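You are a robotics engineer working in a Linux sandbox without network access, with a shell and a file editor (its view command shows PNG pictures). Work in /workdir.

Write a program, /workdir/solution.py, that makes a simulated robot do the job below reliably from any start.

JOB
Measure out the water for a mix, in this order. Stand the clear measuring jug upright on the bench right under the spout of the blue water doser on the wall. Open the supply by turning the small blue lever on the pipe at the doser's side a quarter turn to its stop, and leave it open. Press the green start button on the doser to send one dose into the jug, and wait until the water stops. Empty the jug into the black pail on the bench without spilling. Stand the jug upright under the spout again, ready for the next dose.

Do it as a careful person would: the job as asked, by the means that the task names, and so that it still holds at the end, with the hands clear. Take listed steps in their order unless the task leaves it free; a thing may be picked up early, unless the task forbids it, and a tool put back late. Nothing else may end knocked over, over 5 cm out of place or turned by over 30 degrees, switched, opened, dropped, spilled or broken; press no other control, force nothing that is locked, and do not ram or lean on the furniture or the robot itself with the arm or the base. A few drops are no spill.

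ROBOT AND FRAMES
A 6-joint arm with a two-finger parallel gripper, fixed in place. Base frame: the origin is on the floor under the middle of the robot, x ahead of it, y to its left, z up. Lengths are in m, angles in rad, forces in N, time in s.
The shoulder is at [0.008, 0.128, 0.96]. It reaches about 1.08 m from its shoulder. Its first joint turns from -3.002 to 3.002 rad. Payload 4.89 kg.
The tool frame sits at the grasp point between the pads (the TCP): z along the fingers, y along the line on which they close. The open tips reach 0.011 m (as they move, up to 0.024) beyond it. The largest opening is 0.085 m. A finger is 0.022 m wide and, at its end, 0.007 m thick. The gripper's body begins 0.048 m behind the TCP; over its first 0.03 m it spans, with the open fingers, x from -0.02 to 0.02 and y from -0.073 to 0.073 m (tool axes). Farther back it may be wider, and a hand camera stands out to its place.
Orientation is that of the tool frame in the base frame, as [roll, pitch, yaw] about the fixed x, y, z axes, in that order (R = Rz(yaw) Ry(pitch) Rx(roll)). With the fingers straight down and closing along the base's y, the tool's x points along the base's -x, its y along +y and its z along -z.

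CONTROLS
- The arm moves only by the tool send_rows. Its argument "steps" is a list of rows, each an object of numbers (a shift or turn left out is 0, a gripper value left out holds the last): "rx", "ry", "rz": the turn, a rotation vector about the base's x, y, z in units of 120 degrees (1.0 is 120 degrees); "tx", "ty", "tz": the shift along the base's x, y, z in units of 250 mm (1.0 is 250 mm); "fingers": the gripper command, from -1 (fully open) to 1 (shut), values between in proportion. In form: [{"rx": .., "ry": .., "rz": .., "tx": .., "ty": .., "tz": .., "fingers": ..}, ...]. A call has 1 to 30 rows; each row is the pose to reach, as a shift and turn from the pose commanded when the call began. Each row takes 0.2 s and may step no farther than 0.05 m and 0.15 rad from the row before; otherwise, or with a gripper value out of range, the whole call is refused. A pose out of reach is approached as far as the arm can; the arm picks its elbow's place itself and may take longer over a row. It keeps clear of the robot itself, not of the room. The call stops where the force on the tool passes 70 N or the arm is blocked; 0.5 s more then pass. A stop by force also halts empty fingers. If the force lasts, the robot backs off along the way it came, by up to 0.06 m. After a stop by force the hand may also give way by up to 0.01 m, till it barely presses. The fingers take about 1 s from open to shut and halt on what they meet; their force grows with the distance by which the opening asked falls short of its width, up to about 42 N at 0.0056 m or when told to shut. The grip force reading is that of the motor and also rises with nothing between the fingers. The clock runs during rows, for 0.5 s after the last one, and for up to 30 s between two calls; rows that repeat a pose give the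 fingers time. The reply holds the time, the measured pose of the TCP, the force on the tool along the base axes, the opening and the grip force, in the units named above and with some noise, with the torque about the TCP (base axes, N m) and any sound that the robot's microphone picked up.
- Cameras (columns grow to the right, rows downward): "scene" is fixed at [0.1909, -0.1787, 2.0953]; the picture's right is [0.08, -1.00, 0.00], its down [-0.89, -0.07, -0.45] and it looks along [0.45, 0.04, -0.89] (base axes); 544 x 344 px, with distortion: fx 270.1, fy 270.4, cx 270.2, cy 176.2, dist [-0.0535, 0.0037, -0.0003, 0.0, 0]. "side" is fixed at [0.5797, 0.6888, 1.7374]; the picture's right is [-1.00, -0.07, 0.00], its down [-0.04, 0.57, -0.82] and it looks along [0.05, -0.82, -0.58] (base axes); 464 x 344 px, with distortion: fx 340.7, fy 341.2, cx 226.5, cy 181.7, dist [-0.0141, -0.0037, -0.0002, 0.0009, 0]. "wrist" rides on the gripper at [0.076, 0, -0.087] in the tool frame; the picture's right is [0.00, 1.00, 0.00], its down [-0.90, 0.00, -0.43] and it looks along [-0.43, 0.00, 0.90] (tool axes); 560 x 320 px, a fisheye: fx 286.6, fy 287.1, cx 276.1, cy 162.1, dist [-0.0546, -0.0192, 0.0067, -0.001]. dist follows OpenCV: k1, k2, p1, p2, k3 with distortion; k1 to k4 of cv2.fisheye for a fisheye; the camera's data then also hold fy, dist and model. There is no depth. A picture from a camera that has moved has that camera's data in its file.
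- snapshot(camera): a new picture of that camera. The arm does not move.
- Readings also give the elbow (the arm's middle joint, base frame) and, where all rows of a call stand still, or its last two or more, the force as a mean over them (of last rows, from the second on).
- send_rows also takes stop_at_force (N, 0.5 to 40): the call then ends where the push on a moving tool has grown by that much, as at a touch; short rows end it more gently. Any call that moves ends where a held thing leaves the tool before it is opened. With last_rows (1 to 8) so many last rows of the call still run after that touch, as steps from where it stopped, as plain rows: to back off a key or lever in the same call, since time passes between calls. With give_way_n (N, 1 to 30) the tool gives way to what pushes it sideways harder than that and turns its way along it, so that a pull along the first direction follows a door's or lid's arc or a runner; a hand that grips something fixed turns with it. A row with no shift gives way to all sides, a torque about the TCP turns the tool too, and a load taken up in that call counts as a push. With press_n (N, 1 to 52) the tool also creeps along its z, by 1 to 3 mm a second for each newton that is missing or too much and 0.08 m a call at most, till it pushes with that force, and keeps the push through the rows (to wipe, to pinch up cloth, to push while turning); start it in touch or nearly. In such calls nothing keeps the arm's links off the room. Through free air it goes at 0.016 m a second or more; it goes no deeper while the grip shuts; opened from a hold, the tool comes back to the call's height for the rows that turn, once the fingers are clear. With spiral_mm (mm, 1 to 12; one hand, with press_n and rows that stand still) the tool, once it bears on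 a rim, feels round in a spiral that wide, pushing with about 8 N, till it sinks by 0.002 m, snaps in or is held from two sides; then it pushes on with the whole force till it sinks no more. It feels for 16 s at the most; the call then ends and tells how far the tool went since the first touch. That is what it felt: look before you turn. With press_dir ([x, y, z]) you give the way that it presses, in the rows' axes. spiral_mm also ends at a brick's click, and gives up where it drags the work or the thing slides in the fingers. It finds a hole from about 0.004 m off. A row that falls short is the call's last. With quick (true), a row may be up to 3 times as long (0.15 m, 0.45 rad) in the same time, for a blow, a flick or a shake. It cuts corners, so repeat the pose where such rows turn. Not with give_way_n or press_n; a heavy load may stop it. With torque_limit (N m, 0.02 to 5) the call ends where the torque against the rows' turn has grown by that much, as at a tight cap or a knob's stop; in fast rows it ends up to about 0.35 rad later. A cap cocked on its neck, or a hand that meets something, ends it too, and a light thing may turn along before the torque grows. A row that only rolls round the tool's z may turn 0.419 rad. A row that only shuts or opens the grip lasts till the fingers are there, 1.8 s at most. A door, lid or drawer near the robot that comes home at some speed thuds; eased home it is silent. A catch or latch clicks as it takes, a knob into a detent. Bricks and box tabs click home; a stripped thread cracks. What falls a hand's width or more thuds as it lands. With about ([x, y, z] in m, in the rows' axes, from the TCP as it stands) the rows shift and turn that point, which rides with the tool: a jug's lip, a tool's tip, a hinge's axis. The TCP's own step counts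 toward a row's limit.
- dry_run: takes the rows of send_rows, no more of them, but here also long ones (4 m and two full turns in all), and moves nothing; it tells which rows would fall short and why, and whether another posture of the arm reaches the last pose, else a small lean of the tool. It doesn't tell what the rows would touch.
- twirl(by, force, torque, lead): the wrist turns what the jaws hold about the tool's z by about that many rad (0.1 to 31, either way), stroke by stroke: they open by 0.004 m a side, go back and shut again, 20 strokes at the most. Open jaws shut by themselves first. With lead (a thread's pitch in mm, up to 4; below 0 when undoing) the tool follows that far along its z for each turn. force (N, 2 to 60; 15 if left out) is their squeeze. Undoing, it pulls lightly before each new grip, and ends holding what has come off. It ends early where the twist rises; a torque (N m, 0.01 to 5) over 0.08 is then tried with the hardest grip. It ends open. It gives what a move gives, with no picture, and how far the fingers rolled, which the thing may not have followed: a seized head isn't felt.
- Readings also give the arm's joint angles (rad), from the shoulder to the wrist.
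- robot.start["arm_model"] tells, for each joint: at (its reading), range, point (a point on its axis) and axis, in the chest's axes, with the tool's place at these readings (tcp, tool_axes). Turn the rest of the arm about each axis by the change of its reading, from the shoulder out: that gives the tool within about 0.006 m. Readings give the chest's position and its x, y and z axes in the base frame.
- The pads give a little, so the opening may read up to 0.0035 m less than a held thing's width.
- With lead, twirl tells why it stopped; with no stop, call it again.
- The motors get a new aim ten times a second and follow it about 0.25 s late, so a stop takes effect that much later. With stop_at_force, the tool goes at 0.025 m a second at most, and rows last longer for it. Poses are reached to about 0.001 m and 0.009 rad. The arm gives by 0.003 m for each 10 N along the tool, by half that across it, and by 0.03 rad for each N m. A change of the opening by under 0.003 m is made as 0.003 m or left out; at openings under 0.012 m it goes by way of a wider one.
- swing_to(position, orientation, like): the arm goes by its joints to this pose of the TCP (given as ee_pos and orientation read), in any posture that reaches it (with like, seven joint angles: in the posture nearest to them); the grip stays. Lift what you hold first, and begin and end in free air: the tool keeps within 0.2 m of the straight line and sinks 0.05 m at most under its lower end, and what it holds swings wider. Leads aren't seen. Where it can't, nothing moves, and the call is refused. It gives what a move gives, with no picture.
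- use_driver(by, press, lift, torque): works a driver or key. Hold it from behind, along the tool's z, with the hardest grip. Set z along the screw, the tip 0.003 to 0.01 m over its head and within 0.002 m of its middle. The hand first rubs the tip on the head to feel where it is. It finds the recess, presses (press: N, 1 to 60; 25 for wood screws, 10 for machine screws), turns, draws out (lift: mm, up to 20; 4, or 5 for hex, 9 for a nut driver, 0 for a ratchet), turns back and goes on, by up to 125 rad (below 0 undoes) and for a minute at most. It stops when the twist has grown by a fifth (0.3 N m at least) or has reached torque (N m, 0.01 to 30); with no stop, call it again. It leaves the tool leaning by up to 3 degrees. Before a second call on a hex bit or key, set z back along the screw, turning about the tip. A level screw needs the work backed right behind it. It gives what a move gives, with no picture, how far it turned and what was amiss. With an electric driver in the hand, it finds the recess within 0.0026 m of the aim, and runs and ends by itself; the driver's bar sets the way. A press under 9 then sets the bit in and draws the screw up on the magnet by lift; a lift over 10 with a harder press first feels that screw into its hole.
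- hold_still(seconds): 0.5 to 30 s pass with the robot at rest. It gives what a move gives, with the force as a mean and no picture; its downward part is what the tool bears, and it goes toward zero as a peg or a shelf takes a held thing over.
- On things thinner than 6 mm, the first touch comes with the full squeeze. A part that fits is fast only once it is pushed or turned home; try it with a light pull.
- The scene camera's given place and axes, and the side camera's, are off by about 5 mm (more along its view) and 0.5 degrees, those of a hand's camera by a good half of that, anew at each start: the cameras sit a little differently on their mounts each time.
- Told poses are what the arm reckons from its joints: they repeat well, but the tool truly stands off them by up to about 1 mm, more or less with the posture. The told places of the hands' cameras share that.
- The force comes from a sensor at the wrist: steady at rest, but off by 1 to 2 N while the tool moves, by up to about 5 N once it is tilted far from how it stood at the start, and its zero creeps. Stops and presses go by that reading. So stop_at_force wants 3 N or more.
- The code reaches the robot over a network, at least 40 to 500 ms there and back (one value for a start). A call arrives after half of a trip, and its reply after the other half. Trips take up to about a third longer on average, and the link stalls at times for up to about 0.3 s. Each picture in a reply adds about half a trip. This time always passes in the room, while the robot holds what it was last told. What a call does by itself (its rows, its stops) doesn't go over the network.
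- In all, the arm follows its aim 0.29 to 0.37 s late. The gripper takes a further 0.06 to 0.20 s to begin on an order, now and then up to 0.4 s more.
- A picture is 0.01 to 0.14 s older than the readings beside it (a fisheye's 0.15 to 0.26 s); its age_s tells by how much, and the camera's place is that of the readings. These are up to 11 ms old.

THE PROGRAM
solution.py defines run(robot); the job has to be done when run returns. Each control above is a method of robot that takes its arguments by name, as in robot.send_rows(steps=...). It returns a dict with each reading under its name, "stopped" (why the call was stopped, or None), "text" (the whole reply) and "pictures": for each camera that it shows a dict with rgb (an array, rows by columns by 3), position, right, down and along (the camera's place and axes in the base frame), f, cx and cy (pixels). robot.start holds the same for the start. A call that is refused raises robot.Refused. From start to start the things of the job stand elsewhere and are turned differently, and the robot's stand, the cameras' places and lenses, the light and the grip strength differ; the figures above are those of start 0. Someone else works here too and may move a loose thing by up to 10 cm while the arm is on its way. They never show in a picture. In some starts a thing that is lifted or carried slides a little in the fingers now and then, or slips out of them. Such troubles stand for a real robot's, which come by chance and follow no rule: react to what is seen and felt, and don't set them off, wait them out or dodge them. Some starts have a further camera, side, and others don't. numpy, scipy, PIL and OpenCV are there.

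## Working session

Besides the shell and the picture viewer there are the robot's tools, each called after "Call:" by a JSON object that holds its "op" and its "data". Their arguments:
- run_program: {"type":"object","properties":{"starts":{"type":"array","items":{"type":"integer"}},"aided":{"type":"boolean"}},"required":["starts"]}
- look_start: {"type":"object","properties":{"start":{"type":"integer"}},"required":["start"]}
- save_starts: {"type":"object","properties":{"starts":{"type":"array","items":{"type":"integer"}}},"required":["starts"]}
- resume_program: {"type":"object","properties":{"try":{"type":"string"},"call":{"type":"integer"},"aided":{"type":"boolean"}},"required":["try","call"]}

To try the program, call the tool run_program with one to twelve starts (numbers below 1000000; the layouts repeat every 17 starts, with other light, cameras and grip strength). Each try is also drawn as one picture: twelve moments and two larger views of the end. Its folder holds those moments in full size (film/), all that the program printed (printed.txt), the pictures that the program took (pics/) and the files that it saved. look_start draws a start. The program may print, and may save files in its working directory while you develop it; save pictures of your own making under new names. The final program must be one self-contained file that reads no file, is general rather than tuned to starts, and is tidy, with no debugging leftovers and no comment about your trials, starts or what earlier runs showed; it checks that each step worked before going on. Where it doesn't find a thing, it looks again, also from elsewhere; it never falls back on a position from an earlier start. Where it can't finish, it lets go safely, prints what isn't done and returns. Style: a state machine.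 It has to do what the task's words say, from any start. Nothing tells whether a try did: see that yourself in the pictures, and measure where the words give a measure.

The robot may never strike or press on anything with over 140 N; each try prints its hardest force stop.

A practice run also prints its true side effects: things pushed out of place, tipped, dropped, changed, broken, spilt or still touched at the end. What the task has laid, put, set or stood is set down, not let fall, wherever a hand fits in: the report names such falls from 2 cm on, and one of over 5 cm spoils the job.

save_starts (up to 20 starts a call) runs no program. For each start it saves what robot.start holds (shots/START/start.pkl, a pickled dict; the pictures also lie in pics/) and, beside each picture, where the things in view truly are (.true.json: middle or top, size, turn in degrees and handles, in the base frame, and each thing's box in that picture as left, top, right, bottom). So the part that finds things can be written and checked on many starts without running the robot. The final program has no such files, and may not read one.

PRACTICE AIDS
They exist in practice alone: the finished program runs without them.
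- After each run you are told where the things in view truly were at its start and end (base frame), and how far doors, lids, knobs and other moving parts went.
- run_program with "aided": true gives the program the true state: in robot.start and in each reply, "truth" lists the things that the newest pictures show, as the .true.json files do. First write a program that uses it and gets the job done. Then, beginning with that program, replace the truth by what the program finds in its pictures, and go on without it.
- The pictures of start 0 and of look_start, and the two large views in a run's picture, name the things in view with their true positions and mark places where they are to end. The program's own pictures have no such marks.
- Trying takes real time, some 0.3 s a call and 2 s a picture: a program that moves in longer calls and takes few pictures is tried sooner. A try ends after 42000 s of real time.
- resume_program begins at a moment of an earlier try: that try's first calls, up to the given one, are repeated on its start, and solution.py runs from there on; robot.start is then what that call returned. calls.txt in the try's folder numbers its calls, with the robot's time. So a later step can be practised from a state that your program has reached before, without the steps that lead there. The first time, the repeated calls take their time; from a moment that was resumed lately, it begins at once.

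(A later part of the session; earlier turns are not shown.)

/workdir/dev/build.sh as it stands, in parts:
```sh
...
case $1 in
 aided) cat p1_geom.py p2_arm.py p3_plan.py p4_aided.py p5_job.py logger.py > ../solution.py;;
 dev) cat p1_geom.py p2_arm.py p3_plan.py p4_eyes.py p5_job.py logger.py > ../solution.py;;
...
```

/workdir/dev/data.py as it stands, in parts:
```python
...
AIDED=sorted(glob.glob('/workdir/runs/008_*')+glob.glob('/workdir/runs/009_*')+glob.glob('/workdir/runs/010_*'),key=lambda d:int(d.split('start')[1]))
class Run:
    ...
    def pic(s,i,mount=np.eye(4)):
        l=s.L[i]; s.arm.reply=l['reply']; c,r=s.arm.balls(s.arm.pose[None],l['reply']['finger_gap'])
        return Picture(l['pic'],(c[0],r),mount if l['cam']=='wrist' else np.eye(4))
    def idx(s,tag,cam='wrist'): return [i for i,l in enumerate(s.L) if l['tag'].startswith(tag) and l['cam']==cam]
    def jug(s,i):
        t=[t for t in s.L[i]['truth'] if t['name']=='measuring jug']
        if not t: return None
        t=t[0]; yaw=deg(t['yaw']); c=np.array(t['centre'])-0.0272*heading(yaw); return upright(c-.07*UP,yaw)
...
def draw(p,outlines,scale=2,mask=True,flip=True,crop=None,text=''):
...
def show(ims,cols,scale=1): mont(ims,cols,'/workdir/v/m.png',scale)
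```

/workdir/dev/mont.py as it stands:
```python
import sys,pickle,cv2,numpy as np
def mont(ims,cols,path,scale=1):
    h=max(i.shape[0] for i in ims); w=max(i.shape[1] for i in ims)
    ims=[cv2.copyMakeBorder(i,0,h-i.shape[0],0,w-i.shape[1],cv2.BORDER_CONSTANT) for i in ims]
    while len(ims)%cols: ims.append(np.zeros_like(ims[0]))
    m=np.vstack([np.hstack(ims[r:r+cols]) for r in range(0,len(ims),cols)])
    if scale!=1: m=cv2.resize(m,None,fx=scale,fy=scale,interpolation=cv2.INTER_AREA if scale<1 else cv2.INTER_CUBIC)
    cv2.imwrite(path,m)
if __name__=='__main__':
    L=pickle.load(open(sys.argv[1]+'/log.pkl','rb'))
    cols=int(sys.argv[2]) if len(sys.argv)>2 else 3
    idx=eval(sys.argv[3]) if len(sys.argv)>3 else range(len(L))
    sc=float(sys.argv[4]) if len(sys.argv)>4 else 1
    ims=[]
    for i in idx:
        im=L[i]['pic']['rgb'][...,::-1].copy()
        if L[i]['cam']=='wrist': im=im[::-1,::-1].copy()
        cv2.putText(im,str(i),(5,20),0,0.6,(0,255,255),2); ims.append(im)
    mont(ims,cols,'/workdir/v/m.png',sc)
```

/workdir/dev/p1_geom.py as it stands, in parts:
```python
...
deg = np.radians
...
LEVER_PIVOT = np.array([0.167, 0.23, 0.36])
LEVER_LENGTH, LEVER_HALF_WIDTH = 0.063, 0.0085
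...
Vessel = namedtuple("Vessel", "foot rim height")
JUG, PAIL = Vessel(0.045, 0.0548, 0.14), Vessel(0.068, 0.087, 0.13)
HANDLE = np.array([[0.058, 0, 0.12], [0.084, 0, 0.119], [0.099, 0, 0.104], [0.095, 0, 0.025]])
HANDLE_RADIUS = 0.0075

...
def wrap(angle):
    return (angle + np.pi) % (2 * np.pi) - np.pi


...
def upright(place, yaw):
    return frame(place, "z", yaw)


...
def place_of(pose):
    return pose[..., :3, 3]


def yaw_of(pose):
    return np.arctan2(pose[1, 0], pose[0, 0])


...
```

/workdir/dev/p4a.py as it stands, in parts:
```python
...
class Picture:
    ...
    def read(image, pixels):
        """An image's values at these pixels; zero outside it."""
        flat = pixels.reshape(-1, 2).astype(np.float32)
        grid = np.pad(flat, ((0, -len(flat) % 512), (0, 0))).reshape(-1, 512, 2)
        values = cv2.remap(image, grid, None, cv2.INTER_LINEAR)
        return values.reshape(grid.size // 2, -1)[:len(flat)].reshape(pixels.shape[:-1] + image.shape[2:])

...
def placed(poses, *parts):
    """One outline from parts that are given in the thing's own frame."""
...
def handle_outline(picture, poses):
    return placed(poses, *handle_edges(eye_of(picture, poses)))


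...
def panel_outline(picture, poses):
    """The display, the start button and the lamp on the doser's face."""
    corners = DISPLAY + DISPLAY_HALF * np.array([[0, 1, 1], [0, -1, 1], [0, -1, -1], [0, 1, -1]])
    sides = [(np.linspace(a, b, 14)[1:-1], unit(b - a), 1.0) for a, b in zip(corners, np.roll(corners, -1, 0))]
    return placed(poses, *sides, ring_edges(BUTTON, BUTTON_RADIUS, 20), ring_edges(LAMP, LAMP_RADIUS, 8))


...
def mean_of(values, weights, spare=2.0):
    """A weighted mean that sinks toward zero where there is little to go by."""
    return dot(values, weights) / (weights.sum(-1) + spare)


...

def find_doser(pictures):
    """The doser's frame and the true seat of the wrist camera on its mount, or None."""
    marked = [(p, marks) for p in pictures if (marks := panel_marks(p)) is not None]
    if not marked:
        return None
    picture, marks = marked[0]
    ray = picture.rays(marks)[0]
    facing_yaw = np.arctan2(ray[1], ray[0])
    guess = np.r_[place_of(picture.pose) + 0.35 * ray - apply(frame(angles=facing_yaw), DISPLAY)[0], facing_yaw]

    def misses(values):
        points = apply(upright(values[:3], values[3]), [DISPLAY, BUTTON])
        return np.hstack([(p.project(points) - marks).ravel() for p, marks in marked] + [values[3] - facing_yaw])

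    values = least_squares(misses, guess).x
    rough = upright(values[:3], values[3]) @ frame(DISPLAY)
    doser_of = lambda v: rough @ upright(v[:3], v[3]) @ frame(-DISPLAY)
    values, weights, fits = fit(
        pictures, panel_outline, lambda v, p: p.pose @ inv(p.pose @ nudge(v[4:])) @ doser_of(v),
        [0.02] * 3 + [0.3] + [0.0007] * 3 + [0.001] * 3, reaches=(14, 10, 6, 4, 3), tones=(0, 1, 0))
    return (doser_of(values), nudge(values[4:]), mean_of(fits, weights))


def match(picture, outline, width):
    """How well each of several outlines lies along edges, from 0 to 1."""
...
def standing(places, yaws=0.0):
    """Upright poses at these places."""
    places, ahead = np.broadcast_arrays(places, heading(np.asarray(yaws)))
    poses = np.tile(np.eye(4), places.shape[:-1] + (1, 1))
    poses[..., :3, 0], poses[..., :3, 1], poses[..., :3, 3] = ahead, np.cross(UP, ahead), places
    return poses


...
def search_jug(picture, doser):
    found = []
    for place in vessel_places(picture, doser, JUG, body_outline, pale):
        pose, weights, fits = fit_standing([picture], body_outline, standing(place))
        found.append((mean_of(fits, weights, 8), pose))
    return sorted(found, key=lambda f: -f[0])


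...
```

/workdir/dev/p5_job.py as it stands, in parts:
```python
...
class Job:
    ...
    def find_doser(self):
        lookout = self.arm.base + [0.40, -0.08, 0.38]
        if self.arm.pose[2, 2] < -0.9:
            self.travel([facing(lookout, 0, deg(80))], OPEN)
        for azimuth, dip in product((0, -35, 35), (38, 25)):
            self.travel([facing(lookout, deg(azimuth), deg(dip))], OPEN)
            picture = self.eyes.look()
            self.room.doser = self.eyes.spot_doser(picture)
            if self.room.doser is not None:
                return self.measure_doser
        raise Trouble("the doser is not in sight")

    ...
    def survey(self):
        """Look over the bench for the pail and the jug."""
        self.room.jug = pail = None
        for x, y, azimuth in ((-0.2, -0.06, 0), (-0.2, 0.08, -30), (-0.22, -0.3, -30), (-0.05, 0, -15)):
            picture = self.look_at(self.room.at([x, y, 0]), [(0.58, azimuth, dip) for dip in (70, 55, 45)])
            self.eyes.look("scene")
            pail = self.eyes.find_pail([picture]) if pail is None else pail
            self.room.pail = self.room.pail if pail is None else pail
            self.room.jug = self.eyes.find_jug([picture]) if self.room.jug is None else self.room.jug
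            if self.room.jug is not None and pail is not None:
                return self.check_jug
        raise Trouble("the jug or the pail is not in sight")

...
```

```bash
cd /workdir/dev && python3 - <<'E'
s=open('p1_geom.py').read()
s=s.replace("JUG, PAIL = Vessel(0.045, 0.0548, 0.14), Vessel(0.068, 0.087, 0.13)","JUG, PAIL = Vessel(0.0446, 0.055, 0.1406), Vessel(0.071, 0.0874, 0.129)")
s=s.replace("[[0.058, 0, 0.12], [0.084, 0, 0.119], [0.099, 0, 0.104], [0.095, 0, 0.025]]","[[0.058, 0, 0.1246], [0.084, 0, 0.123], [0.0993, 0, 0.107], [0.095, 0, 0.025]]")
s=s.replace("HANDLE_RADIUS = 0.0075","HANDLE_RADIUS = 0.007")
open('p1_geom.py','w').write(s)
E
cat > /tmp/v10.py <<'E'
exec(open('/workdir/dev/data.py').read())
def handle_yaws(p,place):
    yaws=deg(np.arange(0,360,1.5))
    sc=match(p,handle_outline(p,standing(place,yaws)),1.5)
    out=[]
    for _ in range(3):
        y=yaws[np.argmax(sc)]; s=sc.max(); sc=sc*(abs(wrap(yaws-y))>.3)
        pose_of=lambda v,pp=None: standing(place,y)@upright(v[:3],v[3])
        v,w,f=fit([p],handle_outline,pose_of,[.001,.001,.001,.05],(3,3))
        out.append((s,mean_of(f,w,4),y+v[3]))
    return out
for d in AIDED:
    r=Run(d); o=find_doser([r.pic(i) for i in r.idx('measure_doser')+r.idx('find_doser')]); D,M=o[:2]; row=[]
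    for i in r.idx('check_jug')[:3]+r.idx('survey')[:1]:
        p=r.pic(i,M); T=r.jug(i); f=search_jug(p,D)
        if not f or T is None: row.append('none'); continue
        h=handle_yaws(p,place_of(f[0][1]))
        row.append(f"{f[0][0]:.2f}:"+','.join(f"{a:.2f}/{b:.2f}"+(f"@{np.degrees(wrap(y-yaw_of(T))):.0f}") for a,b,y in h[:2]).replace('0.','.'))
    print(r.name[9:],'  '.join(row))
E
python3 /tmp/v10.py
```

```text
0 0.81:.64/.75@-1,.14/.29@33  0.77:.63/.75@-0,.34/.33@-103  0.76:.63/.73@-0,.34/.43@-103  0.75:.43/.52@0,.26/.42@33
1 0.77:.47/.60@0,.24/.27@113  0.71:.55/.70@-1,.17/.35@-126  0.70:.63/.71@-1,.36/.40@-102  0.76:.67/.75@-1,.25/.43@150
2 0.75:.53/.63@0,.13/.35@-90  0.66:.59/.74@-1,.36/.39@-102  0.75:.61/.73@-1,.42/.41@-102  0.73:.50/.59@-0,.20/.27@179
3 0.75:.50/.67@-0,.40/.47@-140  0.70:.60/.72@-1,.26/.51@-114  0.74:.65/.76@-1,.40/.39@-97  0.78:.67/.69@-1,.28/.43@19
4 0.79:.28/.39@-0,.16/.20@-153  0.77:.63/.74@-1,.38/.47@-108  0.78:.62/.72@-1,.38/.21@-104  0.74:.32/.50@0,.21/.28@-19
5 0.80:.60/.71@-1,.12/.30@-140  0.77:.64/.76@-1,.32/.41@-105  0.76:.64/.75@-1,.36/.34@-105  0.72:.55/.70@-0,.16/.32@-62
6 0.78:.66/.73@-1,.16/.29@-58  0.75:.63/.75@-1,.47/.44@-105  0.76:.64/.74@-1,.43/.38@-99  0.72:.41/.52@2,.17/.27@-93
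7 0.73:.52/.59@1,.25/.29@-121  0.69:.56/.70@-1,.27/.31@-93  0.69:.64/.73@-1,.37/.46@-100  0.76:.69/.78@0,.20/.35@22
8 0.79:.59/.71@-0,.17/.39@-146  0.72:.64/.72@0,.35/.46@-103  0.75:.65/.76@0,.35/.41@-107  0.75:.35/.44@0,.33/.22@-63
9 0.78:.64/.70@-1,.17/.29@112  0.74:.61/.70@-1,.30/.43@-106  0.74:.62/.71@-1,.33/.42@-107  0.72:.61/.74@0,.16/.40@-28
10 0.74:.37/.38@55,.27/.36@-3  0.71:.62/.71@-0,.38/.49@-104  0.71:.63/.72@-0,.41/.47@-107  0.63:.28/.47@172,.08/.16@-155
11 0.79:.61/.73@-1,.11/.24@-19  0.77:.62/.74@-0,.39/.43@-103  0.76:.62/.73@-0,.38/.46@-104  0.70:.19/.31@-80,.11/.08@49
12 0.72:.57/.58@-0,.20/.43@-48  0.73:.59/.75@-0,.37/.49@-106  0.73:.58/.74@-1,.40/.52@-103  0.77:.61/.73@1,.25/.36@-129
13 0.74:.51/.68@-0,.31/.45@123  0.74:.51/.70@0,.39/.52@126  0.74:.62/.71@-1,.41/.55@-102  0.72:.70/.80@-1,.30/.39@45
14 0.72:.30/.36@-1,.24/.35@77  0.71:.63/.74@-1,.29/.41@-107  0.72:.62/.73@-1,.34/.48@-107  0.74:.70/.80@-0,.31/.41@-149
15 0.76:.53/.60@2,.18/.31@-128  0.71:.62/.72@-0,.40/.53@-105  0.73:.62/.71@-0,.33/.45@-105  0.65:.62/.72@-0,.19/.35@-67
16 0.77:.57/.70@0,.15/.28@-139  0.76:.65/.73@-1,.31/.47@-104  0.77:.64/.74@-1,.35/.44@-105  0.59:.55/.70@-0,.26/.40@-65
```

```bash
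cd /workdir/dev && cat > /tmp/v8.py <<'E'
exec(open('/workdir/dev/data.py').read())
ims=[]
def lever_outline(p,D,a):
    spoke, ahead = np.array([0, np.sin(a), np.cos(a)]), np.array([0, np.cos(a), -np.sin(a)])
    line=LEVER_PIVOT+np.linspace(0,LEVER_LENGTH,8)[:,None]*spoke
    return placed(D,*[(line+s*LEVER_HALF_WIDTH*ahead,spoke,1.) for s in (-1,1)])
for k in (0,1,4,6,10,12):
    r=Run(AIDED[k]); o=find_doser([r.pic(i) for i in r.idx('measure_doser')+r.idx('find_doser')]); D,M=o[:2]
    for i,a in zip(r.idx('open_supply'),(0,np.pi/2)):
        p=r.pic(i,M)
        ims.append(draw(p,[lever_outline(p,D,a)],3,mask=False,text=r.name[9:],crop=75))
show(ims,4,1)
E
python3 /tmp/v8.py
```

```text
(no output)
```

View /workdir/v/m.png

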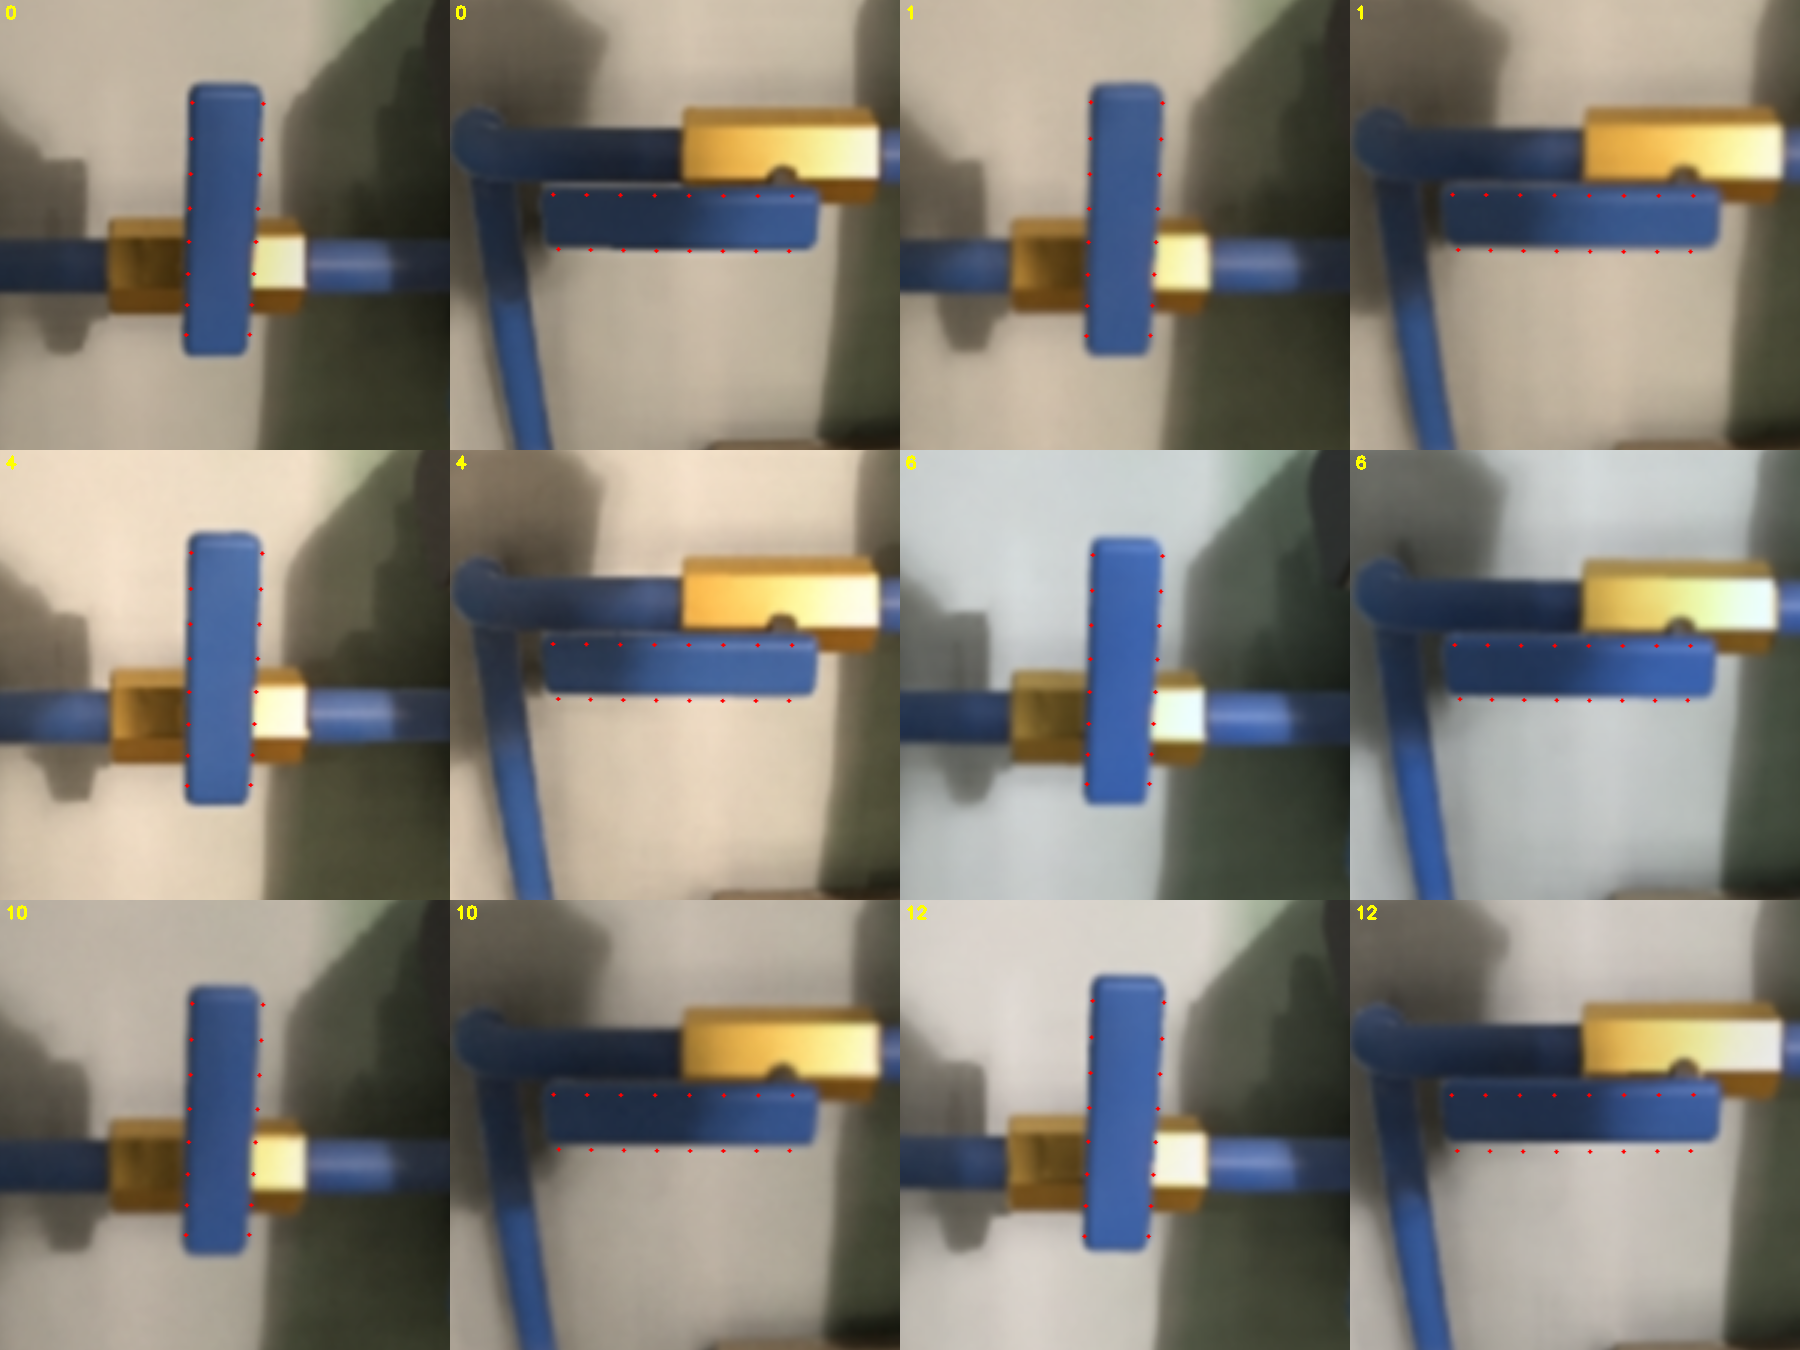

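```bash
cd /workdir/dev && cat > /tmp/v8.py <<'E'
exec(open('/workdir/dev/data.py').read())
ims=[]
for k in (0,1,4,6,10,12):
    r=Run(AIDED[k]); o=find_doser([r.pic(i) for i in r.idx('measure_doser')+r.idx('find_doser')]); D,M=o[:2]
    print([(n,c['tag'],c['time'],c.get('heard')) for n,c in r.calls if 'dose' in c['tag'] and 'doser' not in c['tag']])
    for i in r.idx('dose/see')+r.idx('await')+r.idx('dose')[-1:]:
        p=r.pic(i,M)
        ims.append(draw(p,[panel_outline(p,D)._replace(weights=np.zeros(76))],1.5 if 0 else 1,mask=False,text=r.name[9:]+' '+str(r.L[i]['reply']['time'])))
show(ims,4,.85)
E
python3 /tmp/v8.py | head -1
```

```text
Traceback (most recent call last):
  File "/tmp/v8.py", line 5, in <module>
    print([(n,c['tag'],c['time'],c.get('heard')) for n,c in r.calls if 'dose' in c['tag'] and 'doser' not in c['tag']])
                       ~^^^^^^^^
KeyError: 'time'
```

View /workdir/v/m.png

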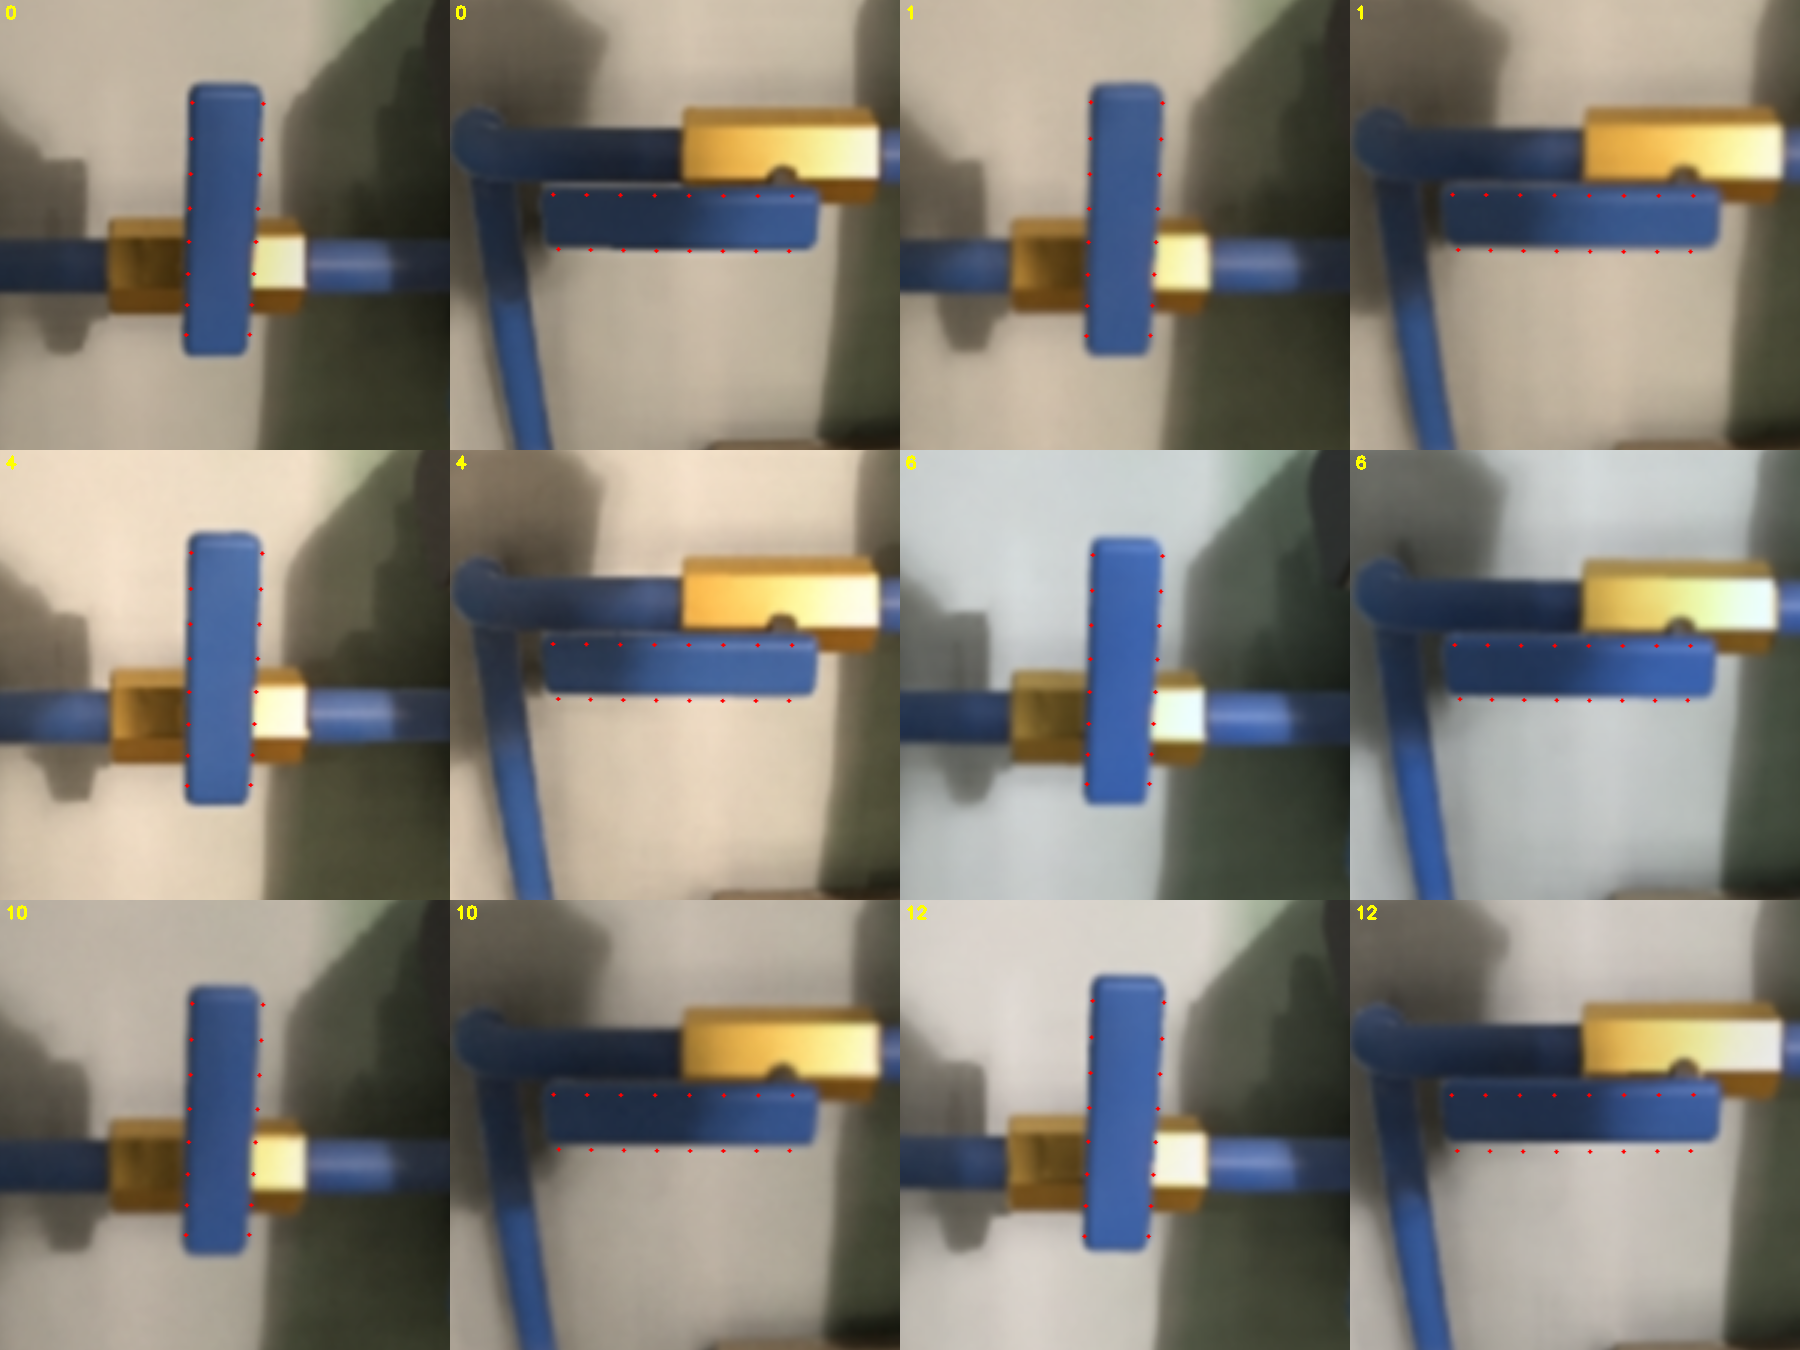

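```bash
cd /workdir/dev && sed -i "s/c\['time'\],c.get/c.get('time'),c.get/" /tmp/v8.py && python3 /tmp/v8.py > /tmp/o.txt; head -1 /tmp/o.txt
```

```text
[('send_rows', 'dose/see_display/travel', 107.6, None), ('snapshot', 'dose/see_display', None, None), ('send_rows', 'dose/travel', 110.0, None), ('snapshot', 'dose', None, None), ('snapshot', 'dose', None, None), ('send_rows', 'dose', 112.1, None), ('send_rows', 'dose', 114.8, 'click'), ('send_rows', 'dose', 116.9, None), ('send_rows', 'await_dose/see_display/travel', 119.3, None), ('snapshot', 'await_dose/see_display', None, None), ('hold_still', 'await_dose/rest', 121.9, None), ('snapshot', 'await_dose', None, None)]
```

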